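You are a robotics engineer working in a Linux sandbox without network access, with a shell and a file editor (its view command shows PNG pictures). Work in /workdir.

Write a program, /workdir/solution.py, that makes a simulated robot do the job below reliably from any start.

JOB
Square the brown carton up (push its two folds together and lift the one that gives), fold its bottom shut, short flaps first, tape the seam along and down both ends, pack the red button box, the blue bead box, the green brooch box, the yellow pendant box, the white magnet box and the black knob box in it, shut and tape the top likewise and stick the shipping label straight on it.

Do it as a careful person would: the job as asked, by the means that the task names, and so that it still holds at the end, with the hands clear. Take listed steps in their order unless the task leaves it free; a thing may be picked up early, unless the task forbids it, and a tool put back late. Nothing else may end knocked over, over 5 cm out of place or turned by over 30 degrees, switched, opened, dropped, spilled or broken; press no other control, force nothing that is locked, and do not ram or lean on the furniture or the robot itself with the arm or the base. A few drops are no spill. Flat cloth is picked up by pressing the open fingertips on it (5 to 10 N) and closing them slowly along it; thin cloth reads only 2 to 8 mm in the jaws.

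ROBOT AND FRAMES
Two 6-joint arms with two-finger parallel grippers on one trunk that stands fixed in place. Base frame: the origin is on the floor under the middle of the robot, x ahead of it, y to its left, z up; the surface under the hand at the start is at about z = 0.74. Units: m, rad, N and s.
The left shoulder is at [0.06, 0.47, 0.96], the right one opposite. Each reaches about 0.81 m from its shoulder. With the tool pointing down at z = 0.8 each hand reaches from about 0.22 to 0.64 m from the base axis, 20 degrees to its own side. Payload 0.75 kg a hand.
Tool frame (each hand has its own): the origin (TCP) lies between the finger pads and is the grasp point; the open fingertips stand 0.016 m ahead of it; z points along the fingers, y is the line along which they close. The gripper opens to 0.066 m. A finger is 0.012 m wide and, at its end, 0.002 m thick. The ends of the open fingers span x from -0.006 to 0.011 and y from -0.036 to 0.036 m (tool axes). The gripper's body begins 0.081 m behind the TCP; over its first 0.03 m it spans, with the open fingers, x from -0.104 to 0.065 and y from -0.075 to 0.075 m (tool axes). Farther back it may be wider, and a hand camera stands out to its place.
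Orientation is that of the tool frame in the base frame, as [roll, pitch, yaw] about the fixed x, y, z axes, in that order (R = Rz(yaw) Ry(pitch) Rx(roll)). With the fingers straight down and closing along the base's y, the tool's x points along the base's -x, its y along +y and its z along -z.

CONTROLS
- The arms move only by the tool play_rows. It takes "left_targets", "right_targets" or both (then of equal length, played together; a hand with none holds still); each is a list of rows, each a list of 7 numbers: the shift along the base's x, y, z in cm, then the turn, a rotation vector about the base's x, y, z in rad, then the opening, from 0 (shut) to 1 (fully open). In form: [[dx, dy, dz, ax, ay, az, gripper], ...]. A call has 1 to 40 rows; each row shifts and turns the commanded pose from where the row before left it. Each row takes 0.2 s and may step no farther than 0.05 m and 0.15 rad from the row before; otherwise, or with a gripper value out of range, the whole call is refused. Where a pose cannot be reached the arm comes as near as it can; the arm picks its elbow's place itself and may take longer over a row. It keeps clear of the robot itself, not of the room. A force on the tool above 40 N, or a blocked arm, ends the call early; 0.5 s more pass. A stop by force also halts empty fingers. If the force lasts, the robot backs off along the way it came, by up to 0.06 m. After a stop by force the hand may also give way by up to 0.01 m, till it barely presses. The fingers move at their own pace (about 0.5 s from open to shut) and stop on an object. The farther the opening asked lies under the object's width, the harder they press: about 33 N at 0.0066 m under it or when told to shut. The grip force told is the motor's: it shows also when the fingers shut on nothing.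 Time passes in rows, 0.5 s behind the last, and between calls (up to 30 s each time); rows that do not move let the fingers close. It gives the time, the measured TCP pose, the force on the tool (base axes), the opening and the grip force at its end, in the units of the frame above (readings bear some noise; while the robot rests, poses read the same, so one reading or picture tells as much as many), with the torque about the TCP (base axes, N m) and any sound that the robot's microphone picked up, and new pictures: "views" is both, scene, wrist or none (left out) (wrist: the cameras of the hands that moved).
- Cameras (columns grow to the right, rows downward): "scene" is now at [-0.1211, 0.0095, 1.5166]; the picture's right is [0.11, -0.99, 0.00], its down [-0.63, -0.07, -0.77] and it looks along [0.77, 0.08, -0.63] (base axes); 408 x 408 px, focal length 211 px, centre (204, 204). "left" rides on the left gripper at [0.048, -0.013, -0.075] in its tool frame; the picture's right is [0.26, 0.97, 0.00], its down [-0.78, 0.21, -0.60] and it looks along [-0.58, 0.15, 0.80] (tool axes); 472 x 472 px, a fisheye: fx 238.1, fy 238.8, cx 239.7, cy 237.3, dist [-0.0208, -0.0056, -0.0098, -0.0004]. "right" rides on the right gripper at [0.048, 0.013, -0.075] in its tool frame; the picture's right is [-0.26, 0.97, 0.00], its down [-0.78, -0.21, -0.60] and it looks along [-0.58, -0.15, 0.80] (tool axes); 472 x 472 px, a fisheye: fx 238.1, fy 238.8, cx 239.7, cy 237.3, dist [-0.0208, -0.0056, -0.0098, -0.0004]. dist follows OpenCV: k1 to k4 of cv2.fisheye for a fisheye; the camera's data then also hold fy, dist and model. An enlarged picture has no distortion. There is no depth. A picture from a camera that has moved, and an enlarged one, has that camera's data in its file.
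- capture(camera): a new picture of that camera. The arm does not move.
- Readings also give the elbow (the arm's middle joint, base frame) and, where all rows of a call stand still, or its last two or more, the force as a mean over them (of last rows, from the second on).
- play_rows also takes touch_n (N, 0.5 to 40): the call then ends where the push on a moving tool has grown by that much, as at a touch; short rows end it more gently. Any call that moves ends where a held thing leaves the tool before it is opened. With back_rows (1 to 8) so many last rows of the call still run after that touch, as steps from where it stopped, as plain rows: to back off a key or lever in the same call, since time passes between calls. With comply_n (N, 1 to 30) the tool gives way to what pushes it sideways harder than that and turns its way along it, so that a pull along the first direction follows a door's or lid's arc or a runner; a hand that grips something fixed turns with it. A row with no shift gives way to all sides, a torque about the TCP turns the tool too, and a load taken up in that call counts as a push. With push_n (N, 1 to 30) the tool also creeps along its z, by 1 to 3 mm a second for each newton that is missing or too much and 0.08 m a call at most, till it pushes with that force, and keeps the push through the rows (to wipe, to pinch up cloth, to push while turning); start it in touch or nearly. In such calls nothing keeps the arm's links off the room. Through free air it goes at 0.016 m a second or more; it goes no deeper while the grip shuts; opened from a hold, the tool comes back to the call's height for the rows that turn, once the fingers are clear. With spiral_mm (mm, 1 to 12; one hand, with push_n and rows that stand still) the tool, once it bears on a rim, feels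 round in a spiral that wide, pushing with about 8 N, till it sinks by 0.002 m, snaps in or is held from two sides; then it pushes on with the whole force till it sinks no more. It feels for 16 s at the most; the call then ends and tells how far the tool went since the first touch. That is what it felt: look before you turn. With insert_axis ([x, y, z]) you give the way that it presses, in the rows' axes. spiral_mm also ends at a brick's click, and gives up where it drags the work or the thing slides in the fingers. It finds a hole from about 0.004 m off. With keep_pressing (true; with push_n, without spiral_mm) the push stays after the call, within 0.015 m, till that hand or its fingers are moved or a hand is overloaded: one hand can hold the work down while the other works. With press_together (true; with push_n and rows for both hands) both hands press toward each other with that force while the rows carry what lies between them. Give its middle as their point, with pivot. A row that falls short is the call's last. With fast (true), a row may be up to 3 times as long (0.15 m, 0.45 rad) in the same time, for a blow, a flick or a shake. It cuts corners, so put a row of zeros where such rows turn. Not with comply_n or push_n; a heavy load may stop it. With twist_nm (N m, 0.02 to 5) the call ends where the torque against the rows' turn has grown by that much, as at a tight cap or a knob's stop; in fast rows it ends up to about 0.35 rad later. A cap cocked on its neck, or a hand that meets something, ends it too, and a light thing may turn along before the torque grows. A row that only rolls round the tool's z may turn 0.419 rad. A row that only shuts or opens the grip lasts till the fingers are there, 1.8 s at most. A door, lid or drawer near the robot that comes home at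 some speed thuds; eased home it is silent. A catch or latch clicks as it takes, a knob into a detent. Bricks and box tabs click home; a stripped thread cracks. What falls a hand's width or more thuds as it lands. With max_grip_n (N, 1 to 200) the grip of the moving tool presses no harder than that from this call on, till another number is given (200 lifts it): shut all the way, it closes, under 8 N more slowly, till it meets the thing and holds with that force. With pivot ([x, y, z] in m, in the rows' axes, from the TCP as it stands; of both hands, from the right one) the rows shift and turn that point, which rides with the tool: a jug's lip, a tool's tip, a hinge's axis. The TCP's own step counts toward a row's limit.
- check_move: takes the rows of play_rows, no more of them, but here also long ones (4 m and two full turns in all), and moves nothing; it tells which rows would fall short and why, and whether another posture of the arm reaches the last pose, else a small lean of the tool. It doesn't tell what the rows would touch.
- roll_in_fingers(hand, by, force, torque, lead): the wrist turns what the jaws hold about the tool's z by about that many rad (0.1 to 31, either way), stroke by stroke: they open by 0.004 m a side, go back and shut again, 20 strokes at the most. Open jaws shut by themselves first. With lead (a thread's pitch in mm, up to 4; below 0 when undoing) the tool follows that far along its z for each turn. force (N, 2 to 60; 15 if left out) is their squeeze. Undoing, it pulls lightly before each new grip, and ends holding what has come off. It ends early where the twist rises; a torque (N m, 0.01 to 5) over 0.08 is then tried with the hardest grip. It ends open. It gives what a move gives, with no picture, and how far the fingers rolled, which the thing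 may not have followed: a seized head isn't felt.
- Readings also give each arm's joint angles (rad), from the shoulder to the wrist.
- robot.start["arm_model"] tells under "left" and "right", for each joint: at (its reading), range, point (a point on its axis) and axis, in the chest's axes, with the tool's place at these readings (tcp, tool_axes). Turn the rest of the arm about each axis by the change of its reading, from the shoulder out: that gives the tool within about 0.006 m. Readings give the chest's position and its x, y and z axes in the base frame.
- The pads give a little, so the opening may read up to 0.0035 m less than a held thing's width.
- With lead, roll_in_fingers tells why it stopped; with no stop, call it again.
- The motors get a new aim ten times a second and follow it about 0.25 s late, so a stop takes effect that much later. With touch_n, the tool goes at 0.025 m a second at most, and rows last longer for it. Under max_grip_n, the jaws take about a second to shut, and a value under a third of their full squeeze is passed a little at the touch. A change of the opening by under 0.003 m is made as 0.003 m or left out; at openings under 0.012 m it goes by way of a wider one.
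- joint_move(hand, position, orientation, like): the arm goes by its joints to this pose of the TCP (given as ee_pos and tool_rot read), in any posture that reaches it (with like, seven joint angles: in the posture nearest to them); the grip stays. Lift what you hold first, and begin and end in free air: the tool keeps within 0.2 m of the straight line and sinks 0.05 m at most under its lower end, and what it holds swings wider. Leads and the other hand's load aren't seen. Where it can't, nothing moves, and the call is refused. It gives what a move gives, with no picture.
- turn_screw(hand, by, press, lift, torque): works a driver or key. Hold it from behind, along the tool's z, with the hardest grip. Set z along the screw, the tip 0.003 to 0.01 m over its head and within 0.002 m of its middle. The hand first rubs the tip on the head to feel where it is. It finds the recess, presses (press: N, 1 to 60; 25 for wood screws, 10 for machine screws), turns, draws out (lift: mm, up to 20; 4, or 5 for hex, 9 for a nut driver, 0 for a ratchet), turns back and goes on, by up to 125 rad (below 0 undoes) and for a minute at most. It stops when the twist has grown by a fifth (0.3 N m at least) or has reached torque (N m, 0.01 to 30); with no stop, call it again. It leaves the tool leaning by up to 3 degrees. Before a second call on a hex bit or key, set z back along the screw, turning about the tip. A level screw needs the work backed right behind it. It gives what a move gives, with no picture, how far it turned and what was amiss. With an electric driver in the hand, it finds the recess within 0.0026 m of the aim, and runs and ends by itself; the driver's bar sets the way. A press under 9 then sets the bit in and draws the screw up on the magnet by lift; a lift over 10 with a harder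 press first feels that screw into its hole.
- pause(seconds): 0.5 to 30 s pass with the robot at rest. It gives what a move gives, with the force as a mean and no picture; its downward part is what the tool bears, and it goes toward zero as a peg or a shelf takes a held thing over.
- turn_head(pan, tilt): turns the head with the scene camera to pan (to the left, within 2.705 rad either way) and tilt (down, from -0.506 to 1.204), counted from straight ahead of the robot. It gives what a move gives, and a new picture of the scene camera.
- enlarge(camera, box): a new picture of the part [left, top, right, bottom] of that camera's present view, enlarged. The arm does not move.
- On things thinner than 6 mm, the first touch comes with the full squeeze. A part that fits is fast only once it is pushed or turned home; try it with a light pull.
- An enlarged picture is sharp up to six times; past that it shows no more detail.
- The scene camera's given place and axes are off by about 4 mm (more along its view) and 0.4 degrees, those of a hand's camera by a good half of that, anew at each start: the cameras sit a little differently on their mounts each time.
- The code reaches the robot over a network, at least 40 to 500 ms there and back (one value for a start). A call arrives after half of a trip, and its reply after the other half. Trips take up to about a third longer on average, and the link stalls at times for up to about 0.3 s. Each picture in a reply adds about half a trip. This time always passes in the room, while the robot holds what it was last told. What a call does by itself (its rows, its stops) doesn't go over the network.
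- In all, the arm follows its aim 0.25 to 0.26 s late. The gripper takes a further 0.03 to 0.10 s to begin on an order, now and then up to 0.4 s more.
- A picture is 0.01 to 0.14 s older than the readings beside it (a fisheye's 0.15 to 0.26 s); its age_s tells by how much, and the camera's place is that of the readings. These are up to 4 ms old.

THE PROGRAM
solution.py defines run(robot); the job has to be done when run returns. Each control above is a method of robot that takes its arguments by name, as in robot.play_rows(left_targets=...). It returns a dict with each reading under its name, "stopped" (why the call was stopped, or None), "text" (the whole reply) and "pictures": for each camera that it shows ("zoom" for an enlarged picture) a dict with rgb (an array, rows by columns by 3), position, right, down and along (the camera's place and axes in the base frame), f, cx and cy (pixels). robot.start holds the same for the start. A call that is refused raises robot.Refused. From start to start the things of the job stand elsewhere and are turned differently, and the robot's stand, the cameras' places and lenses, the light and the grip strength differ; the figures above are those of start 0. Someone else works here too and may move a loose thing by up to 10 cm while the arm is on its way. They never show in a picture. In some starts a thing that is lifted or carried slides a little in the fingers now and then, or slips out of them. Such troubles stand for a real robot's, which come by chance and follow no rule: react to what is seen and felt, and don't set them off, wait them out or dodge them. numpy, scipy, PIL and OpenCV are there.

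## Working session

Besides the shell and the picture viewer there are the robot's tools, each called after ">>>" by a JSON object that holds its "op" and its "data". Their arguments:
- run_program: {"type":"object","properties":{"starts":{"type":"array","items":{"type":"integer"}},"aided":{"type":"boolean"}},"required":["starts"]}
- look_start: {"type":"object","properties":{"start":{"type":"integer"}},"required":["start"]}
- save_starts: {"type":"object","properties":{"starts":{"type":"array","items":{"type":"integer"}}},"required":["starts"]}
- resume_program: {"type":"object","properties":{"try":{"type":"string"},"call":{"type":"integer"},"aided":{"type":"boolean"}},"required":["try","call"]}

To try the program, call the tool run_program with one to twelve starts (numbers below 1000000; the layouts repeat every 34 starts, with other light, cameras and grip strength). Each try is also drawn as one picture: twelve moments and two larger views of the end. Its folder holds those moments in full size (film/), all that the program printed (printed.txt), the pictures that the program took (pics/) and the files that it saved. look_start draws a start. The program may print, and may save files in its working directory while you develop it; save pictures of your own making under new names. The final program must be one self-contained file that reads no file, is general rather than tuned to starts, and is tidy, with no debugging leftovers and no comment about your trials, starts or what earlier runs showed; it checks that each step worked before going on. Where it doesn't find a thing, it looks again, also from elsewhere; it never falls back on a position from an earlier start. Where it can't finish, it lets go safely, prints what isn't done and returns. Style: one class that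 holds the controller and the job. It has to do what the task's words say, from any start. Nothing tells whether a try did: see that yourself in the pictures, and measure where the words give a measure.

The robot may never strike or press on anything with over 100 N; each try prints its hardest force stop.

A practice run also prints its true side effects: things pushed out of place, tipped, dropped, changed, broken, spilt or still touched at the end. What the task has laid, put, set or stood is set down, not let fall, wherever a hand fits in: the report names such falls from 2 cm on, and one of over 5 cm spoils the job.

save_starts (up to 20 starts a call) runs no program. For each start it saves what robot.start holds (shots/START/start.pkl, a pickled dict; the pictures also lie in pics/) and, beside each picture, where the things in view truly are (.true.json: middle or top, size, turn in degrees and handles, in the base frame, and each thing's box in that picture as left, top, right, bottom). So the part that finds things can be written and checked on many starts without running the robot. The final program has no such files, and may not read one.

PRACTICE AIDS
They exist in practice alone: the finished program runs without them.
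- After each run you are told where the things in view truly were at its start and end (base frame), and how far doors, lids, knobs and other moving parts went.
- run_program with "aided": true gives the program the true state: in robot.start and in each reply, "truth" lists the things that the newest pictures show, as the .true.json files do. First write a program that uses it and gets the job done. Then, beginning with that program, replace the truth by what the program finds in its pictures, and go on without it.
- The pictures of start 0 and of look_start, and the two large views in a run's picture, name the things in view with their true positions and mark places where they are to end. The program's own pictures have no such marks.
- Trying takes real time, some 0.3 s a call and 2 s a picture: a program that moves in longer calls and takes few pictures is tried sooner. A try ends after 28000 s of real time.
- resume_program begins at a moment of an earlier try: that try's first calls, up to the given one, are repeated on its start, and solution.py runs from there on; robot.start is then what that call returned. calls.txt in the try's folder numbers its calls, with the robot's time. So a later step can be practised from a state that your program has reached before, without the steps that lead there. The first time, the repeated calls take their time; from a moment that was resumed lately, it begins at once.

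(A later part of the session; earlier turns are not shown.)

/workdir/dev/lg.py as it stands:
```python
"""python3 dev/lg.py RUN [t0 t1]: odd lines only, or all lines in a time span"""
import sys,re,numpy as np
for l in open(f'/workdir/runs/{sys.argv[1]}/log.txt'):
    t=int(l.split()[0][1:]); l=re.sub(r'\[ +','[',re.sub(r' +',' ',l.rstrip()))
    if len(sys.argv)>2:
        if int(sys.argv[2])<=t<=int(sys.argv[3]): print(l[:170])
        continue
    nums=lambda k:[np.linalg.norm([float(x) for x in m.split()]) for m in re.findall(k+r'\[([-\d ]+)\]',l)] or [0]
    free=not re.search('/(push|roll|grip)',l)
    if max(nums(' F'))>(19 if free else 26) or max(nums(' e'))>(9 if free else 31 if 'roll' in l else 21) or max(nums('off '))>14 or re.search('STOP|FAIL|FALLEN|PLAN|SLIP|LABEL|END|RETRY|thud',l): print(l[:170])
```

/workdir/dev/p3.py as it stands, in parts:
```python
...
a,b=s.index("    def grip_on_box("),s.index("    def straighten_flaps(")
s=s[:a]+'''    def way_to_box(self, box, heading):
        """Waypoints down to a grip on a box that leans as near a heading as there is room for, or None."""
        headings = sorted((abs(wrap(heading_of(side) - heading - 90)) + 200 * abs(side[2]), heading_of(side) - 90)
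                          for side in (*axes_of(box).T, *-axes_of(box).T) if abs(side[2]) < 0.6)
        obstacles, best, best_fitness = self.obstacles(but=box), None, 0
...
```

>>> {"op": "run_program", "data": {"starts": [206,187,181,207], "aided": true}}

```text
start 206: the program ran to its end; ended at 783 s after 380 calls; force stops 0; side effects: none; picture: runs/096_start206/film.png
truly, at the start (base frame, m): brown carton middle [0.409, 0.036, 0.742], turned -67.0 degrees; red button box middle [0.307, 0.333, 0.769], turned -86.0 degrees; brown carton inside top [0.37, 0.019, 0.818], turned -67.0 degrees; blue bead box middle [0.309, 0.239, 0.769], turned -93.0 degrees; green brooch box middle [0.397, 0.334, 0.769], turned -88.0 degrees; yellow pendant box middle [0.399, 0.24, 0.769], turned -86.0 degrees; white magnet box middle [0.487, 0.336, 0.769], turned -93.0 degrees; black knob box middle [0.489, 0.242, 0.769], turned -88.0 degrees; shipping label middle [0.413, -0.472, 0.827], turned -87.0 degrees; brown carton front bottom flap middle [0.33, 0.002, 0.742], turned to 0.0 degrees (shut 90.0, open 0.0); brown carton left bottom flap middle [0.321, 0.031, 0.748], turned to 0.0 degrees (shut 90.0, open 0.0); brown carton back bottom flap middle [0.389, -0.136, 0.751], turned to 0.0 degrees (shut 90.0, open 0.0); brown carton left wall middle [0.397, 0.064, 0.748], turned to 2.0 degrees (shut 90.0, open 0.0); brown carton back wall middle [0.468, -0.102, 0.751], turned to 178.0 degrees (shut 90.0, open 0.0); order board middle [0.398, 0.287, 0.746], turned -89.0 degrees; brown carton left top flap middle [0.472, 0.096, 0.748], turned to 0.0 degrees (shut 90.0, open 0.0)
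truly, at the end (base frame, m): brown carton middle [0.417, 0.07, 0.79], turned -28.0 degrees; blue bead box middle [0.461, -0.006, 0.764], turned 59.0 degrees; green brooch box middle [0.4, 0.034, 0.76], turned -28.0 degrees; black knob box middle [0.367, -0.031, 0.76], turned -118.0 degrees; shipping label middle [0.413, -0.472, 0.827], turned -87.0 degrees; brown carton back top flap middle [0.362, -0.042, 0.863], turned to 48.3 degrees (shut 90.0, open 0.0); red tape gun middle [0.408, -0.325, 0.781], turned 3.0 degrees; order board middle [0.398, 0.287, 0.746], turned -89.0 degrees; brown carton right top flap middle [0.444, -0.031, 0.835], turned to 88.1 degrees (shut 90.0, open 0.0); brown carton back wall middle [0.349, -0.067, 0.79], turned to 91.6 degrees (shut 90.0, open 0.0); brown carton front top flap middle [0.403, 0.044, 0.862], turned to 51.7 degrees (shut 90.0, open 0.0); tape board middle [0.413, -0.399, 0.746], turned -87.0 degrees; brown carton right wall middle [0.478, -0.048, 0.79], turned to 88.4 degrees (shut 90.0, open 0.0); brown carton left top flap middle [0.323, 0.035, 0.835], turned to 88.2 degrees (shut 90.0, open 0.0); label feeder middle [0.439, -0.47, 0.789], turned -87.0 degrees; brown carton left wall middle [0.289, 0.052, 0.79], turned to 88.4 degrees (shut 90.0, open 0.0)
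truly, parts that move: brown carton front bottom flap turns from 90 (shut) to 0 (open) degrees: 0 at the start, -1.2 to 90.3 on the way, 90 at the end; brown carton left bottom flap turns from 90 (shut) to 0 (open) degrees: 0 at the start, 0 to 103.9 on the way, 89.7 at the end; brown carton back bottom flap turns from 90 (shut) to 0 (open) degrees: 0 at the start, -1.7 to 90.3 on the way, 90 at the end; brown carton left wall turns from 90 (shut) to 0 (open) degrees: 2 at the start, 2 to 135 on the way, 88.4 at the end; brown carton back wall turns from 90 (shut) to 0 (open) degrees: 178 at the start, 45 to 178 on the way, 91.6 at the end; brown carton left top flap turns from 90 (shut) to 0 (open) degrees: 0 at the start, 0 to 103.3 on the way, 88.2 at the end; brown carton front top flap turns from 90 (shut) to 0 (open) degrees: 0 at the start, -66.9 to 90.3 on the way, 51.7 at the end; brown carton back top flap turns from 90 (shut) to 0 (open) degrees: 0 at the start, -67.8 to 90.3 on the way, 48.3 at the end
t783 END upr [383   2] phi152 th92 f[48 86 52 88] tilt[0 1 1] age0 real 862

start 187: the program ran to its end; ended at 777 s after 370 calls; force stops 0; side effects: none; picture: runs/096_start187/film.png
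truly, at the start (base frame, m): brown carton middle [0.385, 0.132, 0.742], turned -87.0 degrees; red button box middle [0.359, 0.423, 0.769], turned -87.0 degrees; brown carton inside top [0.343, 0.13, 0.818], turned -87.0 degrees; blue bead box middle [0.359, 0.329, 0.769], turned -94.0 degrees; green brooch box middle [0.449, 0.423, 0.769], turned -89.0 degrees; yellow pendant box middle [0.449, 0.329, 0.769], turned -87.0 degrees; white magnet box middle [0.539, 0.423, 0.769], turned -94.0 degrees; black knob box middle [0.539, 0.329, 0.769], turned -89.0 degrees; shipping label middle [0.427, -0.361, 0.827], turned -91.0 degrees; brown carton back bottom flap middle [0.305, -0.022, 0.751], turned to 0.0 degrees (shut 90.0, open 0.0); brown carton front bottom flap middle [0.299, 0.128, 0.742], turned to 0.0 degrees (shut 90.0, open 0.0); brown carton left bottom flap middle [0.301, 0.158, 0.748], turned to 0.0 degrees (shut 90.0, open 0.0); brown carton back wall middle [0.392, -0.018, 0.751], turned to 178.0 degrees (shut 90.0, open 0.0); brown carton left wall middle [0.383, 0.162, 0.748], turned to 2.0 degrees (shut 90.0, open 0.0); order board middle [0.449, 0.376, 0.746], turned -90.0 degrees; brown carton back top flap middle [0.478, -0.014, 0.751], turned to 0.0 degrees (shut 90.0, open 0.0)
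truly, at the end (base frame, m): brown carton middle [0.423, 0.055, 0.79], turned -30.0 degrees; blue bead box middle [0.47, -0.021, 0.764], turned -119.0 degrees; green brooch box middle [0.405, 0.021, 0.76], turned 60.0 degrees; black knob box middle [0.366, -0.044, 0.76], turned -121.0 degrees; shipping label middle [0.427, -0.361, 0.827], turned -91.0 degrees; brown carton back top flap middle [0.364, -0.055, 0.863], turned to 48.3 degrees (shut 90.0, open 0.0); red tape gun middle [0.435, -0.214, 0.781], turned -1.0 degrees; label feeder middle [0.453, -0.362, 0.789], turned -91.0 degrees; tape board middle [0.433, -0.29, 0.746], turned -91.0 degrees; brown carton right top flap middle [0.445, -0.048, 0.835], turned to 88.4 degrees (shut 90.0, open 0.0); brown carton back wall middle [0.35, -0.079, 0.79], turned to 92.0 degrees (shut 90.0, open 0.0); order board middle [0.449, 0.376, 0.746], turned -90.0 degrees; brown carton front top flap middle [0.408, 0.029, 0.861], turned to 52.3 degrees (shut 90.0, open 0.0); brown carton right wall middle [0.479, -0.066, 0.79], turned to 88.0 degrees (shut 90.0, open 0.0); brown carton left top flap middle [0.328, 0.024, 0.835], turned to 88.6 degrees (shut 90.0, open 0.0); brown carton left wall middle [0.295, 0.042, 0.79], turned to 88.0 degrees (shut 90.0, open 0.0)
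truly, parts that move: brown carton back bottom flap turns from 90 (shut) to 0 (open) degrees: 0 at the start, -1.7 to 90.3 on the way, 90 at the end; brown carton front bottom flap turns from 90 (shut) to 0 (open) degrees: 0 at the start, -0.1 to 90.3 on the way, 90 at the end; brown carton left bottom flap turns from 90 (shut) to 0 (open) degrees: 0 at the start, 0 to 108.2 on the way, 89.7 at the end; brown carton back wall turns from 90 (shut) to 0 (open) degrees: 178 at the start, 45 to 178 on the way, 92 at the end; brown carton left wall turns from 90 (shut) to 0 (open) degrees: 2 at the start, 2 to 135 on the way, 88 at the end; brown carton back top flap turns from 90 (shut) to 0 (open) degrees: 0 at the start, -72.7 to 90.3 on the way, 48.3 at the end; brown carton left top flap turns from 90 (shut) to 0 (open) degrees: 0 at the start, 0 to 107.7 on the way, 88.6 at the end; brown carton front top flap turns from 90 (shut) to 0 (open) degrees: 0 at the start, -71 to 90.3 on the way, 52.3 at the end
t776 END upr [386 -12] phi149 th92 f[48 89 54 88] tilt[1 1 1] age0 real 874

start 181: the program ran to its end; ended at 762 s after 374 calls; force stops 0; side effects: none; picture: runs/096_start181/film.png
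truly, at the start (base frame, m): brown carton middle [0.41, 0.029, 0.742], turned -92.0 degrees; red button box middle [0.451, 0.433, 0.769], turned 179.0 degrees; brown carton inside top [0.367, 0.031, 0.818], turned -92.0 degrees; blue bead box middle [0.357, 0.44, 0.769], turned 172.0 degrees; green brooch box middle [0.445, 0.344, 0.769], turned 177.0 degrees; yellow pendant box middle [0.351, 0.35, 0.769], turned 179.0 degrees; white magnet box middle [0.439, 0.254, 0.769], turned 172.0 degrees; black knob box middle [0.345, 0.26, 0.769], turned 177.0 degrees; shipping label middle [0.45, -0.476, 0.827], turned -84.0 degrees; brown carton left bottom flap middle [0.328, 0.063, 0.748], turned to 0.0 degrees (shut 90.0, open 0.0); brown carton front bottom flap middle [0.323, 0.033, 0.742], turned to 0.0 degrees (shut 90.0, open 0.0); brown carton left wall middle [0.411, 0.06, 0.748], turned to 2.0 degrees (shut 90.0, open 0.0); brown carton back bottom flap middle [0.317, -0.117, 0.751], turned to 0.0 degrees (shut 90.0, open 0.0); brown carton back wall middle [0.403, -0.12, 0.751], turned to 178.0 degrees (shut 90.0, open 0.0); brown carton left top flap middle [0.493, 0.056, 0.748], turned to 0.0 degrees (shut 90.0, open 0.0); brown carton front top flap middle [0.496, 0.026, 0.742], turned to 0.0 degrees (shut 90.0, open 0.0)
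truly, at the end (base frame, m): brown carton middle [0.425, 0.063, 0.79], turned -28.0 degrees; blue bead box middle [0.469, -0.009, 0.764], turned 155.0 degrees; green brooch box middle [0.405, 0.028, 0.76], turned -117.0 degrees; black knob box middle [0.373, -0.041, 0.76], turned 152.0 degrees; shipping label middle [0.45, -0.476, 0.827], turned -84.0 degrees; brown carton back top flap middle [0.37, -0.05, 0.864], turned to 47.4 degrees (shut 90.0, open 0.0); red tape gun middle [0.441, -0.33, 0.781], turned 6.0 degrees; order board middle [0.398, 0.347, 0.746], turned 176.0 degrees; brown carton right top flap middle [0.451, -0.039, 0.835], turned to 88.2 degrees (shut 90.0, open 0.0); brown carton back wall middle [0.357, -0.075, 0.79], turned to 91.8 degrees (shut 90.0, open 0.0); brown carton front top flap middle [0.411, 0.036, 0.861], turned to 52.4 degrees (shut 90.0, open 0.0); brown carton right wall middle [0.485, -0.056, 0.79], turned to 88.2 degrees (shut 90.0, open 0.0); tape board middle [0.447, -0.404, 0.746], turned -84.0 degrees; brown carton left top flap middle [0.331, 0.027, 0.835], turned to 88.4 degrees (shut 90.0, open 0.0); label feeder middle [0.476, -0.473, 0.789], turned -84.0 degrees; brown carton left wall middle [0.296, 0.044, 0.79], turned to 88.2 degrees (shut 90.0, open 0.0)
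truly, parts that move: brown carton left bottom flap turns from 90 (shut) to 0 (open) degrees: 0 at the start, 0 to 105.3 on the way, 89.7 at the end; brown carton front bottom flap turns from 90 (shut) to 0 (open) degrees: 0 at the start, 0 to 90.3 on the way, 90 at the end; brown carton left wall turns from 90 (shut) to 0 (open) degrees: 2 at the start, 2 to 135 on the way, 88.2 at the end; brown carton back bottom flap turns from 90 (shut) to 0 (open) degrees: 0 at the start, -1.7 to 90.3 on the way, 90 at the end; brown carton back wall turns from 90 (shut) to 0 (open) degrees: 178 at the start, 45 to 178 on the way, 91.8 at the end; brown carton left top flap turns from 90 (shut) to 0 (open) degrees: 0 at the start, 0 to 107.8 on the way, 88.4 at the end; brown carton front top flap turns from 90 (shut) to 0 (open) degrees: 0 at the start, -69.2 to 90.3 on the way, 52.4 at the end; brown carton back top flap turns from 90 (shut) to 0 (open) degrees: 0 at the start, -70.6 to 90.3 on the way, 47.4 at the end
t762 END upr [391  -6] phi152 th92 f[47 88 52 88] tilt[1 1 1] age0 real 844

start 207: the program ran to its end; ended at 987 s after 449 calls; force stops 0; side effects: none; picture: runs/096_start207/film.png
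truly, at the start (base frame, m): brown carton middle [0.422, 0.026, 0.742], turned -87.0 degrees; red button box middle [0.349, 0.339, 0.769], turned -90.0 degrees; brown carton inside top [0.38, 0.024, 0.818], turned -87.0 degrees; blue bead box middle [0.345, 0.245, 0.769], turned -97.0 degrees; green brooch box middle [0.439, 0.334, 0.769], turned -92.0 degrees; yellow pendant box middle [0.434, 0.24, 0.769], turned -90.0 degrees; white magnet box middle [0.529, 0.329, 0.769], turned -97.0 degrees; black knob box middle [0.524, 0.235, 0.769], turned -92.0 degrees; shipping label middle [0.435, -0.449, 0.827], turned -91.0 degrees; brown carton left bottom flap middle [0.338, 0.052, 0.748], turned to 0.0 degrees (shut 90.0, open 0.0); brown carton front bottom flap middle [0.336, 0.022, 0.742], turned to 0.0 degrees (shut 90.0, open 0.0); order board middle [0.437, 0.287, 0.746], turned -93.0 degrees; brown carton back bottom flap middle [0.343, -0.128, 0.751], turned to 0.0 degrees (shut 90.0, open 0.0); brown carton left wall middle [0.42, 0.056, 0.748], turned to 2.0 degrees (shut 90.0, open 0.0); brown carton back wall middle [0.429, -0.124, 0.751], turned to 178.0 degrees (shut 90.0, open 0.0); brown carton left top flap middle [0.503, 0.06, 0.748], turned to 0.0 degrees (shut 90.0, open 0.0)
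truly, at the end (base frame, m): brown carton middle [0.422, 0.065, 0.79], turned -29.0 degrees; blue bead box middle [0.472, -0.004, 0.764], turned -26.0 degrees; green brooch box middle [0.406, 0.029, 0.76], turned -28.0 degrees; black knob box middle [0.369, -0.037, 0.76], turned -119.0 degrees; shipping label middle [0.435, -0.449, 0.827], turned -91.0 degrees; brown carton back top flap middle [0.365, -0.047, 0.864], turned to 48.2 degrees (shut 90.0, open 0.0); red tape gun middle [0.444, -0.301, 0.781], turned -1.0 degrees; order board middle [0.437, 0.287, 0.746], turned -93.0 degrees; brown carton right top flap middle [0.446, -0.038, 0.835], turned to 88.3 degrees (shut 90.0, open 0.0); brown carton back wall middle [0.352, -0.072, 0.79], turned to 91.8 degrees (shut 90.0, open 0.0); brown carton front top flap middle [0.407, 0.038, 0.861], turned to 52.2 degrees (shut 90.0, open 0.0); tape board middle [0.441, -0.377, 0.746], turned -91.0 degrees; brown carton right wall middle [0.48, -0.055, 0.79], turned to 88.2 degrees (shut 90.0, open 0.0); label feeder middle [0.461, -0.45, 0.789], turned -91.0 degrees; brown carton left top flap middle [0.327, 0.031, 0.835], turned to 88.4 degrees (shut 90.0, open 0.0); brown carton left wall middle [0.293, 0.048, 0.79], turned to 88.2 degrees (shut 90.0, open 0.0)
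truly, parts that move: brown carton left bottom flap turns from 90 (shut) to 0 (open) degrees: 0 at the start, 0 to 108.1 on the way, 89.7 at the end; brown carton front bottom flap turns from 90 (shut) to 0 (open) degrees: 0 at the start, -1.5 to 90.3 on the way, 90 at the end; brown carton back bottom flap turns from 90 (shut) to 0 (open) degrees: 0 at the start, -1.6 to 90.3 on the way, 90 at the end; brown carton left wall turns from 90 (shut) to 0 (open) degrees: 2 at the start, 2 to 135 on the way, 88.2 at the end; brown carton back wall turns from 90 (shut) to 0 (open) degrees: 178 at the start, 45 to 178 on the way, 91.8 at the end; brown carton left top flap turns from 90 (shut) to 0 (open) degrees: 0 at the start, 0 to 102.9 on the way, 88.4 at the end; brown carton back top flap turns from 90 (shut) to 0 (open) degrees: 0 at the start, -68.3 to 90.3 on the way, 48.2 at the end; brown carton front top flap turns from 90 (shut) to 0 (open) degrees: 0 at the start, -70.6 to 90.3 on the way, 52.2 at the end
t267 RETRY the far flap does not stay over the short flaps ['shut_end:1454', 'fold_flaps:1398']
t986 END upr [387  -4] phi151 th92 f[48 86 52 88] tilt[1 1 1] age0 real 1099
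```

```bash
cd /workdir/dev && python3 lg.py 096_start207 195 275 | cut -c1-230; grep -h "let_go_of_box" ../runs/096*/log.txt | cut -c1-120 | head -24
```

```text
t200 stand_up:1291/move r[462 -57 983] e[1 -1 1] F[-9 -7 -3] w2.4
t201 stand_up:1292/push r[462 -56 959] e[0 0 1] F[2 1 3] w2.4
t204 stand_up:1294/grip r[462 -56 959] e[1 0 0] F[-2 -1 -1] w19.5
t206 pinch_card:1305/grip r[462 -56 959] e[1 0 0] F[-3 -1 0] w2.4
t207 stand_up:1296/push r[464 -56 959] e[2 0 2] F[7 2 13] w2.4
t207 LOOK stand_up:1297/find_carton inv [390 -8] phi90 th82 f[0 0 0 0] q0.26 off [5 -4] err[5 -4] -0 0 inv tf[0 0 0 0] tilt[1 1 1]
t207 == 4 idle real 234
t207 == 5 shut_end real 234
t210 crease_left_flap:1331/travel l[443 135 1040] e[-1 -3 0] F[-5 4 -1] w0.0
t212 crease_left_flap:1332/arrive l[444 129 979] e[0 1 -2] F[1 0 2] w0.0
t213 crease_left_flap:1332/arrive l[444 126 982] e[0 -2 0] F[-3 3 -1] w0.0
t219 crease_left_flap:1333/push l[445 50 915] e[1 -1 5] F[1 -1 5] w0.0
t221 crease_left_flap:1335/move l[445 108 1046] e[1 1 3] F[0 -1 -4] w0.0
t221 LOOK crease_left_flap:1337/find_carton inv [388 -15] phi88 th88 f[-2 56 -2 0] q0.27 off [-1 4] err[3 -4] -2 1 inv tf[-2 56 -1 0] tilt[0 1 1]
t227 fold_flaps:1360/arrive l[314 98 1033] e[0 0 -2] F[6 -4 -1] w39.9
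t229 fold_flaps:1361/push l[317 81 976] e[0 -1 1] F[-4 4 0] w33.0
t231 fold_flaps:1364/push l[317 65 932] e[1 -2 8] F[0 2 8] w30.0
t233 pinch_card:1305/grip l[315 64 931] e[0 -3 6] F[-1 1 8] w2.4
t235 fold_flaps:1366/withdraw r[464 -56 958] e[2 0 2] F[-3 -2 -1] w39.6
t237 fold_flaps:1366/withdraw r[462 -91 1018] e[0 -1 1] F[0 1 -5] w39.6
t238 fold_flaps:1379/travel r[359 -172 1038] e[1 3 -2] F[6 4 1] w26.7
t240 fold_flaps:1380/arrive r[354 -161 975] e[-4 -1 1] F[1 0 4] w26.7
t241 fold_flaps:1380/arrive r[360 -160 974] e[1 0 0] F[-6 -3 -1] w26.7
t245 fold_flaps:1381/push r[403 -90 924] e[2 1 7] F[-5 -3 5] w26.7
t248 fold_flaps:1383/push l[328 66 927] e[3 -1 5] F[-5 4 3] w3.3
t251 fold_flaps:1384/move r[399 -144 1020] e[0 -1 0] F[1 1 -4] w26.7
t254 fold_flaps:1386/arrive r[492 -78 979] e[0 -1 1] F[-2 -1 2] w0.0
t257 fold_flaps:1388/push r[428 -77 948] e[14 -2 24] F[7 -3 17] w0.0
t259 fold_flaps:1390/push l[319 67 930] e[-2 -1 6] F[5 -1 2] w3.0
t260 fold_flaps:1391/grip l[318 66 930] e[-2 -1 5] F[5 -2 1] w26.1
t262 fold_flaps:1392/move l[357 105 1020] e[1 -1 1] F[1 -1 -4] w26.1
t265 fold_flaps:1393/move r[471 -77 1028] e[1 0 -2] F[-9 -4 -2] w0.0
t267 step_aside:994/wait_at l[380 289 1019] e[0 -1 -1] F[6 -2 2] w26.1 r[380 -250 1022] e[0 0 2] F[7 4 1] w0.0
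t267 LOOK fold_flaps:1396/find_carton inv [358 -7] phi71 th88 f[18 84 28 81] q0.23 off [-30 8] err[5 -4] 1 -2 inv tf[18 84 26 83] tilt[1 1 1]
t267 RETRY the far flap does not stay over the short flaps ['shut_end:1454', 'fold_flaps:1398']
t273 free_hands:1959/push l[381 291 1019] e[1 1 0] F[6 -4 1] w26.1
t274 free_hands:1964/grip l[381 291 1019] e[0 2 -1] F[7 -4 2] w46.2
t506 let_go_of_box:1776/grip l[406 109 782] e[ 1  2 -4] F[ 1 -3  2]
t535 let_go_of_box:1776/grip l[398  -3 785] e[-3  3 -1] F[ 2 -3  1]
t563 let_go_of_box:1776/grip l[406  52 778] e[3 2 0] F[-6  8  2]
t592 let_go_of_box:1776/grip l[336 111 782] e[ 2  2 -4] F[ 2 -4  2]
t621 let_go_of_box:1776/grip l[328  -1 788] e[0 1 2] F[-2  2  0]
t650 let_go_of_box:1776/grip l[328  54 776] e[-3  0 -2] F[0 1 2]
t515 let_go_of_box:1776/grip l[408 108 785] e[ 3  3 -1] F[-2  2  2]
t545 let_go_of_box:1776/grip l[399 -10 787] e[-1 -3  2] F[-2  3  2]
t573 let_go_of_box:1776/grip l[407  50 780] e[4 0 2] F[-6  7  2]
t602 let_go_of_box:1776/grip l[331 110 783] e[-2  1 -3] F[-3  4  2]
t632 let_go_of_box:1776/grip l[326  -5 787] e[-3 -2  2] F[-2  2  2]
t661 let_go_of_box:1776/grip l[329  53 779] e[-2  0  1] F[-1  2  2]
t524 let_go_of_box:1776/grip l[405 107 783] e[-2  2 -2] F[ 0 -3  2]
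t556 let_go_of_box:1776/grip l[404 -10 785] e[ 0 -4  0] F[-3  2  2]
t581 let_go_of_box:1776/grip l[407  49 781] e[2 0 3] F[-4  6  2]
t612 let_go_of_box:1776/grip l[336 109 782] e[ 1  1 -3] F[ 1 -1  2]
t641 let_go_of_box:1776/grip l[329  -4 784] e[-2 -1 -2] F[ 1 -1  1]
t671 let_go_of_box:1776/grip l[332  52 775] e[-1  0 -3] F[ 0 -1  1]
t713 let_go_of_box:1776/grip l[409 108 782] e[ 0  2 -4] F[ 1 -2  2]
t745 let_go_of_box:1776/grip l[404  -8 788] e[ 2 -2  2] F[-4  6  3]
t774 let_go_of_box:1776/grip l[408  47 780] e[ 3 -3  2] F[-5  6  3]
t810 let_go_of_box:1776/grip l[336 113 785] e[ 0  2 -1] F[0 0 3]
t840 let_go_of_box:1776/grip l[329  -1 785] e[-1  1 -1] F[-5  6  2]
t871 let_go_of_box:1776/grip l[332  53 777] e[-1  0 -1] F[-6  6  2]
```

```bash
cd /workdir && ./mk.sh final && awk 'length>120{c++} length>125{d++} length>130{print FILENAME": "FNR": "length} END{print c, d}' solution.py && python3 - <<'EOF'
import ast,re
s=open('/workdir/solution.py').read()
t=ast.parse(s)
names=[]
for n in ast.walk(t):
    if isinstance(n,(ast.FunctionDef,ast.ClassDef)): names.append(n.name)
for n in t.body:
    if isinstance(n,ast.Assign):
        for x in n.targets:
            names+= [m.id for m in ast.walk(x) if isinstance(m,ast.Name)]
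    if isinstance(n,(ast.Import,ast.ImportFrom)): names+=[a.asname or a.name for a in n.names]
for n in set(names):
    if len(re.findall(r'\b'+n+r'\b',s))<2: print('unused',n)
# unused locals / args
for f in ast.walk(t):
    if isinstance(f,ast.FunctionDef):
        st={m.id for m in ast.walk(f) if isinstance(m,ast.Name) and isinstance(m.ctx,ast.Store)}|{a.arg for a in f.args.args}
        ld={m.id for m in ast.walk(f) if isinstance(m,ast.Name) and isinstance(m.ctx,ast.Load)}
        u=st-ld-{'_','self'}
        if u: print(f.name,u)
EOF
cat src/a_base.py
```

```text
18 7
unused run
unused __init__
"""Squares up a flat carton, tapes its bottom, packs six boxes, tapes its top and labels it.

Lengths are in metres, joint angles in radians and all other angles in degrees.
A waypoint is (position, axes, opening), where None keeps what the hand has.
A block is (centre, axes, half sizes); things and arms are modelled as lists of blocks.
The carton's length lies along u, at the heading phi; v is level and points to the right of u.
"""
from contextlib import suppress
from itertools import islice, product, takewhile
from types import SimpleNamespace

import cv2
import numpy as np
from scipy.ndimage import map_coordinates
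from scipy.optimize import minimize
from scipy.spatial.transform import Rotation

LEFT, RIGHT = 'left', 'right'
SIDE = {LEFT: 1, RIGHT: -1}
UP = np.array([0.0, 0.0, 1.0])

TABLE, BOARD, FEEDER = 0.74, 0.752, 0.827
# Things are sought up to this x; behind it stands the leaflet, whose drawings look like them.
FARTHEST = 0.62
LENGTH, WIDTH, HEIGHT, FLAP, CARD = 0.21, 0.15, 0.096, 0.075, 0.004
LYING, INVERTED, UPRIGHT = 'lying', 'inverted', 'upright'
RIM = {INVERTED: 0.912, UPRIGHT: 0.839}
FLAT, TAPING_HEADING = 2, 151
NEAR_FLAP, LEFT_FLAP, FAR_FLAP, RIGHT_FLAP = range(4)
GUN, LABEL = 'tape gun', 'shipping label'
# The boxes in their order, with the colours of their lids as shares of the white of their stickers.
BOXES = {'red button box': (0.75, 0.28, 0.24), 'blue bead box': (0.29, 0.45, 0.72),
         'green brooch box': (0.34, 0.57, 0.38), 'yellow pendant box': (0.92, 0.77, 0.22),
         'white magnet box': (0.97, 0.98, 1.0), 'black knob box': (0.23, 0.23, 0.23)}
BOX_HALF = np.array([0.026, 0.026, 0.017])
# The places in the carton as (column, row), in the order in which they are filled.
SLOTS, COLUMN, ROW = [(column, row) for row in (1, -1) for column in (1, -1, 0)], 0.056, 0.036
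LABEL_HALF, LABEL_ASIDE = np.array([0.057, 0.038, 0.0003]), -0.026
# Places on the tape gun: x runs toward its nose and z up, as it lies on its board.
GUN_GRIP = np.array([-0.038, -0.017, -0.009])
GUN_ROLL = np.array([0.038, 0.0105, 0.0])
GUN_ROLLER = np.array([0.141, -0.051, 0.0])
GUN_HALF_HEIGHT = 0.029
# How far the fingers lean toward the gun's nose, for the arm to reach all of the seam.
GUN_LEAN = {INVERTED: 26, UPRIGHT: 32}


# ---------------------------------------------------------------- geometry

def vec(*parts):
    return np.array(parts, float)


def norm(a):
    return np.linalg.norm(a, axis=-1)


def unit(a):
    return a / (norm(a)[..., None] + 1e-12)


def sin(angle):
    return np.sin(np.radians(angle))


def cos(angle):
    return np.cos(np.radians(angle))


def wrap(angle, period=360):
    return (angle + period / 2) % period - period / 2


def rot_x(angle):
    c, s = cos(angle), sin(angle)
    return np.array([[1, 0, 0], [0, c, -s], [0, s, c]])


def rot_y(angle):
    c, s = cos(angle), sin(angle)
    return np.array([[c, 0, s], [0, 1, 0], [-s, 0, c]])


def rot_z(angle):
    c, s = cos(angle), sin(angle)
    return np.array([[c, -s, 0], [s, c, 0], [0, 0, 1]])


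def turn_of(matrix):
    return Rotation.from_matrix(matrix).as_rotvec()


def turned(rotation_vector):
    return Rotation.from_rotvec(rotation_vector).as_matrix()


def heading_of(direction):
    return np.degrees(np.arctan2(direction[1], direction[0]))


def level_axes(phi):
    return vec(cos(phi), sin(phi), 0), vec(sin(phi), -cos(phi), 0)


def aim(heading, lean, roll=0):
    """Axes of a tool whose fingers lean from straight down toward a heading."""
    return rot_z(heading) @ rot_y(180 - lean) @ rot_z(roll)


def tip(point, axes, opening):
    """Waypoint that puts the middle of the fingertips at a point."""
    return point - 0.016 * axes[:, 2], axes, opening


def tip_corner(point, axes):
    """Waypoint that puts the leading corners of the open fingertips at a point."""
    return point - axes @ vec(-0.006, 0, 0.016), axes, 0.8


def listed(left, right):
    """The hands that have a waypoint or a list of them, each with a list."""
    return {hand: route if isinstance(route, list) else [route]
            for hand, route in ((LEFT, left), (RIGHT, right)) if route is not None}


def block(low, high):
    low, high = vec(*low), vec(*high)
    return (low + high) / 2, np.eye(3), np.abs(high - low) / 2


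def placed(blocks, origin, axes):
    return [(origin + axes @ centre, axes @ own, half) for centre, own, half in blocks]


def stacked(blocks):
    return [np.array(part) for part in zip(*blocks)]


def skin(blocks, spacing=0.025):
    """Points spread over blocks."""
    points = []
    for centre, axes, half in blocks:
        steps = [np.linspace(-h, h, int(2 * h / spacing) + 2) for h in half]
        points.append(centre + np.stack(np.meshgrid(*steps), -1).reshape(-1, 3) @ axes.T)
    return np.vstack(points)


def distances(points, blocks):
    centres, axes, halves = stacked(blocks)
    local = (points[None] - centres[:, None]) @ axes
    return norm(np.maximum(np.abs(local) - halves[:, None], 0)).min(0)


def clearance(points, blocks):
    return distances(points, blocks).min()


def gap_between(blocks, others):
    """The least gap between a block and one of the others; of each pair it is the widest along a face or edge normal."""
    first, second = (stacked(side) for side in zip(*product(blocks, others)))
    edges = np.concatenate([first[1], second[1]], 2).transpose(0, 2, 1)
    normals = np.concatenate([edges, unit(np.cross(edges[:, :3, None], edges[:, None, 3:]).reshape(-1, 9, 3))], 1)
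    reach = np.abs(normals @ edges.transpose(0, 2, 1)) @ np.c_[first[2], second[2]][..., None]
    return (np.abs(normals @ (first[0] - second[0])[..., None]) - reach).max(1).min()


# ---------------------------------------------------------------- the things

ROOM = [block((0.25, -0.9, 0.6), (1.0, 0.9, TABLE)),
        block((-0.2, -0.7, 0.6), (0.18, 0.7, 0.83)),
        block((0.68, -0.3, TABLE), (0.8, 0.35, 1.0))]


def changed(thing, **changes):
    return SimpleNamespace(**{**vars(thing), **changes})


def loose(name, centre, phi=0):
    """A box, the gun or the label; `rest` tells how it is tipped, as it may be after a fall."""
    return SimpleNamespace(name=name, centre=centre, phi=phi, rest=np.eye(3), home=None, lost_at=None)


def axes_of(thing):
    return rot_z(thing.phi) @ thing.rest


def placed_thing(thing, origin, phi):
    return changed(thing, centre=origin + rot_z(phi) @ thing.centre, phi=thing.phi + phi)


def same_place(thing, before):
    return norm(thing.centre - before.centre) < 0.012 and abs(wrap(thing.phi - before.phi, 90)) < 6


def carton_blocks(carton):
    """The four walls, the four flaps of the end that is worked on, and those of the other end."""
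    u, v = level_axes(carton.phi)
    if carton.stance == LYING:
        across, end, height = UP, -v, TABLE + CARD + WIDTH / 2 * sin(carton.theta)
    else:
        across, end, height = v, UP, RIM[carton.stance] - HEIGHT / 2
    middle = carton.centre + height * UP
    slant = sin(carton.theta) * across - cos(carton.theta) * u
    facing = cos(carton.theta) * across + sin(carton.theta) * u
    sides = [(-WIDTH / 2 * slant, u, -across), (LENGTH / 2 * u, slant, facing),
             (WIDTH / 2 * slant, u, across), (-LENGTH / 2 * u, slant, -facing)]
    blocks = [(middle + place + CARD / 2 * out, np.c_[along, end, out],
               vec(WIDTH if i % 2 else LENGTH, HEIGHT, CARD) / 2)
              for i, (place, along, out) in enumerate(sides)]
    for way, angles in ((end, carton.flaps), (-end, [90 * (carton.stance == UPRIGHT)] * 4)):
        for i, ((place, along, out), angle) in enumerate(zip(sides, angles)):
            hinge = middle + place + CARD / 2 * out + (HEIGHT / 2 - i % 2 * CARD) * way
            reach, face = cos(angle) * way - sin(angle) * out, cos(angle) * out + sin(angle) * way
            blocks.append((hinge + FLAP / 2 * reach, np.c_[along, reach, face],
                           vec(WIDTH - 0.01 if i % 2 else LENGTH - 0.006, FLAP, CARD) / 2))
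    return blocks


def gun_blocks(origin, axes):
    """The handle, the roll and the nose."""
    return placed([block((-0.1535, -0.028, -0.016), (-0.024, -0.006, 0.016)),
                   *[(GUN_ROLL, rot_z(a), vec(0.051, 0.021, GUN_HALF_HEIGHT)) for a in (0, 45, 90, 135)],
                   block((0.09, -0.063, -0.029), (0.153, -0.02, 0.029))], origin, axes)


def blocks_of(thing):
    """The room that a box, the gun or the label on its feeder takes up."""
    if thing.name == GUN:
        return gun_blocks(thing.centre, axes_of(thing))
    feeder = block((-0.033, -0.06, BOARD - FEEDER), (0.087, 0.06, -0.001))
    return placed([feeder if thing.name == LABEL else block(-BOX_HALF, BOX_HALF)], thing.centre, axes_of(thing))


def resting(thing, height):
    """The thing raised or lowered till it rests on a level surface."""
    return changed(thing, centre=thing.centre + (height - skin(blocks_of(thing))[:, 2].min()) * UP)


# ---------------------------------------------------------------- the arms

JOINT_LOW = vec(-3.054, -1.815, 0.035, -3.054, -1.8326, -3.054)
JOINT_HIGH = vec(3.054, 1.2217, 3.1067, 3.054, 2.199, 3.054)
UPPER_ARM, FOREARM, HAND, FULL_OPENING = vec(0.0596, 0, 0.3), 0.3, 0.2, 0.066
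HAND_BLOCKS = [block((-0.028, -0.078, -0.1), (0.028, 0.078, -0.075)),
               block((0.028, -0.025, -0.095), (0.065, 0.025, -0.07)),
               block((-0.118, -0.026, -0.14), (-0.065, 0.026, -0.093)),
               block((-0.065, -0.015, -0.14), (0, 0.015, -0.11)),
               block((-0.03, -0.03, -0.2), (0.03, 0.03, -0.1))]


def linkage(arm, q):
    """The tool's position and axes, the elbow, the wrist and the forearm's axes."""
    a = np.degrees(q) * vec(-arm.side, 1, 1, -arm.side, 1, -arm.side)
    upper = rot_z(a[0]) @ rot_y(a[1])
    elbow = arm.shoulder + upper @ UPPER_ARM
    fore = upper @ rot_y(a[2]) @ rot_z(a[3])
    wrist = elbow + FOREARM * fore[:, 2]
    tool = fore @ rot_y(a[4]) @ rot_z(a[5])
    return wrist + HAND * tool[:, 2], tool, elbow, wrist, fore


def forward(arm, q):
    return linkage(arm, q)[:2]


def inverse(arm, position, axes, near=None):
    """Joint angles of a pose, those closest to `near` if it is given; None if out of reach."""
    wrist = position - HAND * axes[:, 2] - arm.shoulder
    upper, crook = norm(UPPER_ARM), np.arctan2(UPPER_ARM[0], UPPER_ARM[2])
    stretch = (wrist @ wrist - upper ** 2 - FOREARM ** 2) / (2 * upper * FOREARM)
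    if abs(stretch) > 1:
        return None
    bend, pan = np.arccos(stretch), np.arctan2(wrist[1], wrist[0])
    pitch = np.arctan2(norm(wrist[:2]), wrist[2]) - np.arctan2(FOREARM * np.sin(bend), upper + FOREARM * stretch)
    m = (rot_z(np.degrees(pan)) @ rot_y(np.degrees(pitch + bend))).T @ axes
    q = vec(-arm.side * pan, pitch - crook, bend + crook, -arm.side * np.arctan2(m[1, 2], m[0, 2]),
            np.arccos(np.clip(m[2, 2], -1, 1)), -arm.side * np.arctan2(m[2, 1], -m[2, 0]))
    if near is not None:
        twins = [near + wrap(t - near, 2 * np.pi) for t in (q, q * vec(1, 1, 1, 1, -1, 1) + np.pi * vec(0, 0, 0, 1, 0, 1))]
        q = min(twins, key=lambda t: np.abs(t - near).sum())
    return q


def in_range(q):
    return q is not None and bool(np.all(q > JOINT_LOW) and np.all(q < JOINT_HIGH))


def command_for(arm, q, drift):
    """The pose to order so that the soft joints, last moved the way of `drift`, come to rest at q."""
    _, tool, elbow, wrist, fore = linkage(arm, q)
    level = rot_z(np.degrees(-arm.side * q[0]))[:, 1]
    axles = np.array([0 * UP, level, level, -arm.side * fore[:, 2], fore[:, 1], -arm.side * tool[:, 2]])

    def moment(lever):
        return axles @ vec(-lever[1], lever[0], 0)

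    upper = moment(elbow - arm.shoulder) * vec(0, 1, 0, 0, 0, 0)
    lower = moment(wrist - elbow) * vec(0, 1, 1, 0, 0, 0)
    own = 25.4 * upper + 17.8 * lower + moment(tool @ vec(-0.15, 0, 1.1))
    gun = arm.laden * (upper + lower + moment(tool @ vec(0.04, -0.018, 0.235)))
    friction = vec(3.7, 8.4, 6.2, 2.7, 4.6, 4.2) + vec(0, 1.3, 0.6, 2.7, 0.5, 0) * np.abs(own + 4 * gun)
    sag = vec(0, 2.4, 1.1, 6.6, 2.5, 68) * own + vec(0, 17.3, 8.7, 110, 38, 540) * gun
    return forward(arm, q + (drift * friction - sag) / 1000 - arm.offset)


def hand_blocks(opening):
    """The gripper in its own frame; each finger is three blocks that taper toward the tip."""
    gap = FULL_OPENING / 2 * opening
    fingers = [block((-wide, s * gap, back), (wide, s * (gap + thick), front))
               for s in (1, -1)
               for wide, thick, back, front in ((0.008, 0.006, -0.006, 0.016), (0.017, 0.014, -0.03, -0.006),
                                                (0.027, 0.024, -0.075, -0.03))]
    return HAND_BLOCKS + fingers


def arm_blocks(arm, q, opening, load=()):
    position, tool, elbow, wrist, fore = linkage(arm, q)
    forearm = ((elbow + wrist) / 2, fore, vec(0.025, 0.04, FOREARM / 2 + 0.025))
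    return placed(hand_blocks(opening) + list(load), position, tool) + [forearm]
```

```bash
cd /workdir && awk 'length>120{print FILENAME":"FNR": "$0}' src/*.py
```

```text
src/a_base.py:159:     """The least gap between a block and one of the others; of each pair it is the widest along a face or edge normal."""
src/a_base.py:279:         twins = [near + wrap(t - near, 2 * np.pi) for t in (q, q * vec(1, 1, 1, 1, -1, 1) + np.pi * vec(0, 0, 0, 1, 0, 1))]
src/c_vision.py:137:     return minimize(misfit, values, method='Nelder-Mead', options={'initial_simplex': simplex, 'xatol': 0.1, 'fatol': 0.1}).x
src/c_vision.py:193:     places = (place for _, place in likely_places(view, thing, loose_shape, slack, 45, 0.005) if place.centre[0] < FARTHEST)
src/c_vision.py:220:         return max((changed(guess, centre=guess.centre + rise * ray) for rise in np.arange(-0.006, 0.045, 0.009)), key=evidence)
src/c_vision.py:233:                for _, guess in islice(likely_places(view, way, loose_shape, slack, 45, 0.008 if thing.name == GUN else 0.005),
src/c_vision.py:290:         if (np.abs(values[3:] - (expected.theta, *expected.flaps)) > (theta_slack, *[flap_slack] * 4)).any() or values[3] < 1.9:
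src/c_vision.py:298:         view, changed(expected, theta=theta), carton_shape, slack, min(45, 400 * slack), step), 2)), key=lambda place: -place[0])
src/d_ctl.py:207:         self.wait_at({hand: (vec(0.38, 0.02 + 0.27 * SIDE[hand], 1.02), aim(-60 * SIDE[hand], 20), None) for hand in hands})
src/e_look.py:47:                 self.travel(**{hand: max(((place - back * tool[:, 2], tool, 1) for tool, back in product(tools, (0.21, 0.28))),
src/e_look.py:128:             [[self.on_top(along, aside, height) for aside in (-0.055, 0.055, -0.006, 0, 0.006)] for along, height in path]))
src/f_job.py:65:         self.move_both([self.on_folds(90, squeeze, start, goal, lift, 1) for squeeze, lift in ((-0.08, 0.015), (-0.1, 0.08))])
src/f_job.py:237:             middle = self.carton.centre + t * (spot - self.carton.centre) + (RIM[self.carton.stance] - 0.032 + lift) * UP
src/f_job.py:285:         far, near = zip(*[fingers(angle, 0.055 - angle / 6400) for angle in range(15, 91, 15)], fingers(90, 0.041, -0.008))
src/f_job.py:330:         """A grip on the fallen gun's handle, and the same with the gun on its board and as near the right way as can be."""
src/f_job.py:342:             goal = resting(changed(home, centre=home.centre + vec(-0.025, 0.01, 0), phi=home.phi + turn, rest=rot_x(roll)), BOARD)
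src/f_job.py:715:             return self.at_label_corner(self.label.centre + rot_z(self.label.phi) @ vec(-out, 0, up), self.label.phi, *more)
src/f_job.py:739:             askew = fit_held_label(self.scene_view(self.on_top(0, 0, 0.06), 0.17), *self.pose(RIGHT), self.carton.phi - 180)
```

```bash
cd /workdir && sed -n 125,311p src/c_vision.py
```

```text
                    trial = score(values + sign * change)
                    if trial <= best:
                        break
                    best, values = trial, values + sign * change
                if best > before:
                    break
    return values


def least(misfit, values, step):
    """The values near those given at which the misfit is least."""
    simplex = values + step * (np.eye(len(values) + 1, len(values)) - 0.25)
    return minimize(misfit, values, method='Nelder-Mead', options={'initial_simplex': simplex, 'xatol': 0.1, 'fatol': 0.1}).x


def colours_at(view, points):
    pixels = project(view, points)[0].astype(np.float32).reshape(1, -1, 2)
    return cv2.remap(view.rgb, pixels, None, cv2.INTER_LINEAR).reshape(points.shape) + 1.0


def box_name(view, box):
    """Which box it is by the colour of its lid; None if it has no bright sticker."""
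    top = box.centre + BOX_HALF[2] * UP
    spokes = np.array([level_axes(box.phi + angle)[0] for angle in range(45, 405, 15)])
    lid = np.median([colours_at(view, top + radius * spokes[::6]) for radius in (0.027, 0.029, 0.031)], (0, 1))
    white = np.percentile(colours_at(view, top + 0.018 * spokes), 70, 0)
    if white.min() < min(1.3 * np.median(view.rgb.min(2)), 200):
        return None
    misses = lid / white - list(BOXES.values())
    return list(BOXES)[norm(misses - 0.8 * misses.mean(1, keepdims=True)).argmin()]


def gun_shape(origin, axes):
    """The handle, and the rims of the roll, its hub and its cap."""
    return (placed([block((-0.148, -0.027, -0.014), (-0.023, -0.007, 0.014))], origin, axes),
            [(origin + axes @ (GUN_ROLL + height * UP), np.sign(height) * axes, radius)
             for height, radius in ((0.024, 0.055), (0.024, 0.037), (0.03, 0.0145), (-0.024, 0.055), (-0.024, 0.037))])


def loose_shape(thing):
    centre, axes = thing.centre, axes_of(thing)
    if thing.name == GUN:
        return gun_shape(centre, axes)
    if thing.name == LABEL:
        return [(centre, axes, LABEL_HALF)], []
    lid, tray = block((-0.026, -0.026, 0.003), BOX_HALF), block((-0.025, -0.025, -0.017), (0.025, 0.025, 0.008))
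    sticker_shows = min(BOXES[thing.name]) < 0.9
    return placed([lid, tray], centre, axes), sticker_shows * [(centre + BOX_HALF[2] * axes[:, 2], axes, 0.0225)]


def good_fits(view, guesses, shape_of, slack, swing, step):
    """The thing where it fits best near each of the guesses, with the `quality` of that fit; best first."""
    def polished(thing):
        def moved(change):
            return changed(thing, centre=thing.centre + step / 2 * vec(*change[:2], 0), phi=thing.phi + 3 * change[2])

        fit = moved(least(lambda change: -match(view, shape_of(moved(change)))[0], np.zeros(3), 1))
        return changed(fit, quality=match(view, shape_of(fit))[1])

    fits = [polished(next(likely_places(view, guess, shape_of, slack, swing, step))[1]) for guess in guesses]
    return sorted((fit for fit in fits if fit.quality > {GUN: 0.16, LABEL: 0.27}.get(fit.name, 0.15)),
                  key=lambda fit: -fit.quality)


def fit_loose(view, thing, slack):
    """A box, the gun or the label within so much of where it is expected, or None."""
    if slack < 0.03:
        return next(iter(good_fits(view, [thing], loose_shape, slack, 15, 0.002)), None)
    places = (place for _, place in likely_places(view, thing, loose_shape, slack, 45, 0.005) if place.centre[0] < FARTHEST)
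    fits = good_fits(view, islice(places, 16 if thing.name in BOXES else 4), loose_shape, 0.009, 15, 0.002)
    fits = [fit for i, fit in enumerate(fits) if all(norm(fit.centre - better.centre) > 0.045 for better in fits[:i])]
    return next((fit for fit in fits if fit.name not in BOXES or box_name(view, fit) == fit.name), None)


def ways_to_lie(thing):
    """The thing on each side that it can rest on, turned by quarters where that changes its look."""
    rests = [np.eye(3), rot_x(180)]
    if thing.name == GUN:
        ways = product(rests + [rot_y(-21) @ rot_x(-90), rot_y(-7) @ rot_x(90)], range(0, 360, 90))
    else:
        ways = [*product(rests, [0]), *product([rot_x(90)], range(0, 360, 90))]
    return [resting(changed(thing, rest=rest, phi=phi), (TABLE + BOARD) / 2) for rest, phi in ways]


def fit_fallen(looks, thing, obstacles):
    """The likeliest way for a box or the gun to lie among some blocks, with the `quality` of that fit.

    Each look is a view with the place around which, and how far, to search it; all must agree."""
    def evidence(guess):
        buried = np.mean(distances(guess.centre + core @ axes_of(guess).T, obstacles) < 0.002)
        astray = max(0, min(norm(guess.centre - place) for _, place, _ in looks) - 0.15)
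        return sum(match(view, loose_shape(guess))[0] for view, _, _ in looks) - 100 * (buried + astray)

    def at_best_height(guess, eye):
        ray = (eye - guess.centre) / (eye - guess.centre)[2]
        return max((changed(guess, centre=guess.centre + rise * ray) for rise in np.arange(-0.006, 0.045, 0.009)), key=evidence)

    def polished(guess):
        def moved(change):
            return changed(guess, centre=guess.centre + change[:3], phi=guess.phi + change[3],
                           rest=rot_x(change[4]) @ rot_y(change[5]) @ guess.rest)

        steps = np.repeat((0.004, 4 if thing.name == GUN else 9), 3)
        return moved(climb(lambda change: evidence(moved(change)), np.zeros(6), steps))

    core = skin([(centre, axes, half - 0.009) for centre, axes, half in blocks_of(loose(thing.name, 0 * UP))], 0.012)
    guesses = [at_best_height(guess, view.position)
               for view, place, slack in looks for way in ways_to_lie(changed(thing, centre=place))
               for _, guess in islice(likely_places(view, way, loose_shape, slack, 45, 0.008 if thing.name == GUN else 0.005),
                                      2 if thing.name == GUN else 7)]
    best = polished(max(map(polished, sorted(guesses, key=evidence)[-10:]), key=evidence))
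    return changed(best, quality=evidence(best))


def fit_held_gun(view, position, tool):
    """The gun's origin and axes in the frame of the hand, or None.

    The gun can slide and tilt between the jaws; its weight may also twist it a little for the time being."""
    def frame(gun, twist):
        axes = rot_z(gun.phi) @ jaws
        return gun.centre - axes @ (vec(0.013, 0, 0.024) + rot_z(twist) @ GUN_GRIP - GUN_GRIP), axes @ rot_z(twist)

    jaws = rot_x(90)
    view = changed(view, position=(view.position - position) @ tool @ jaws, axes=(tool @ jaws).T @ view.axes)
    guesses = [SimpleNamespace(name=GUN, centre=rot_z(tilt) @ vec(0.053 + slid, -0.033, 0.017), phi=tilt, twist=twist)
               for tilt, (twist, slid) in product((22, 34, 46, 58), ((0, 0), (-3, 0), (0, 0.03)))]
    for fit in good_fits(view, guesses, lambda gun: gun_shape(*frame(gun, gun.twist)), 0.018, 6, 0.002):
        origin, axes = frame(fit, 0)
        return SimpleNamespace(origin=jaws @ origin, axes=jaws @ axes)
    return None


def fit_held_label(view, position, tool, phi):
    """How far the label, which droops from the corner that a hand holds, is turned from a heading."""
    def misfit(values):
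        turn, roll, droop, bend, *shift_mm = values
        axes, half, strips = rot_z(phi + turn) @ rot_x(roll), LABEL_HALF / (3, 1, 1), []
        corner = position + axes @ vec(*shift_mm, 0) / 1000
        for own in (axes @ rot_y(droop + way * bend) for way in (-1, 0, 1)):
            strips.append((corner + own @ half, own, half))
            corner = corner + 2 * half[0] * own[:, 0]
        return -match(unprinted, (strips, []))[0]

    unprinted = with_edges(changed(view, rgb=cv2.morphologyEx(view.rgb, cv2.MORPH_CLOSE, np.ones((9, 9)))), [])
    unprinted.screens = placed(hand_blocks(0), position, tool)
    guesses = sorted(product(range(-24, 25, 3), (-11, -19), (14, 17, 20), [9], (-7, -2), [-7]), key=misfit)
    return min((least(misfit, vec(*guess), 3) for guess in guesses[:6]), key=misfit)[0]


def carton_shape(carton):
    return carton_blocks(carton), []


def fit_carton(view, expected, slack, theta_slack, flap_slack):
    """The carton whose place, squareness and flaps fit best within so much of those expected.

    Its floor may be hidden by boxes. A spread flap shows little, so it takes more to count as moved."""
    def carton(values):
        return changed(expected, centre=vec(*values[:2], 0), phi=values[2], theta=values[3], flaps=list(values[4:]))

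    def evidence(guess):
        contents = [(guess.centre + TABLE * UP, rot_z(guess.phi), vec(0.085, 0.063, 0.042))] * (guess.stance == UPRIGHT)
        return match(changed(view, screens=contents), carton_shape(guess))

    def score(values):
        if (np.abs(values[3:] - (expected.theta, *expected.flaps)) > (theta_slack, *[flap_slack] * 4)).any() or values[3] < 1.9:
            return -np.inf
        doubts = np.where(np.less(expected.flaps, -25), 0.25, 0.03)
        return evidence(carton(values))[0] - doubts @ np.abs(values[4:] - expected.flaps)

    thetas = [expected.theta] + [theta for theta in range(2, 110, 7) if 5 < abs(theta - expected.theta) < theta_slack]
    step = np.clip(slack / 6, 0.004, 0.008)
    places = sorted((place for theta in thetas for place in islice(likely_places(
        view, changed(expected, theta=theta), carton_shape, slack, min(45, 400 * slack), step), 2)), key=lambda place: -place[0])
    fits = []
    for rough, place in places[:3]:
        if rough > 0.85 * places[0][0] or not fits:
            values = vec(*place.centre[:2], place.phi, place.theta, *place.flaps)
            values = climb(score, values, vec(0.003, 0.003, 1.5, 2 * (theta_slack > 0), 0, 0, 0, 0))
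            if flap_slack:
                for flap, angle in enumerate(expected.flaps):
                    angles = np.arange(angle - flap_slack, min(angle + flap_slack, 92), 3)
                    values = max((values + (a - angle) * np.eye(8)[4 + flap] for a in angles), key=score)
                values = climb(score, values, vec(0.002, 0.002, 1, 2 * (theta_slack > 0), 3, 3, 3, 3))
            fits.append(values)
    found = carton(max(fits, key=score))
    return changed(found, quality=evidence(found)[1])
```

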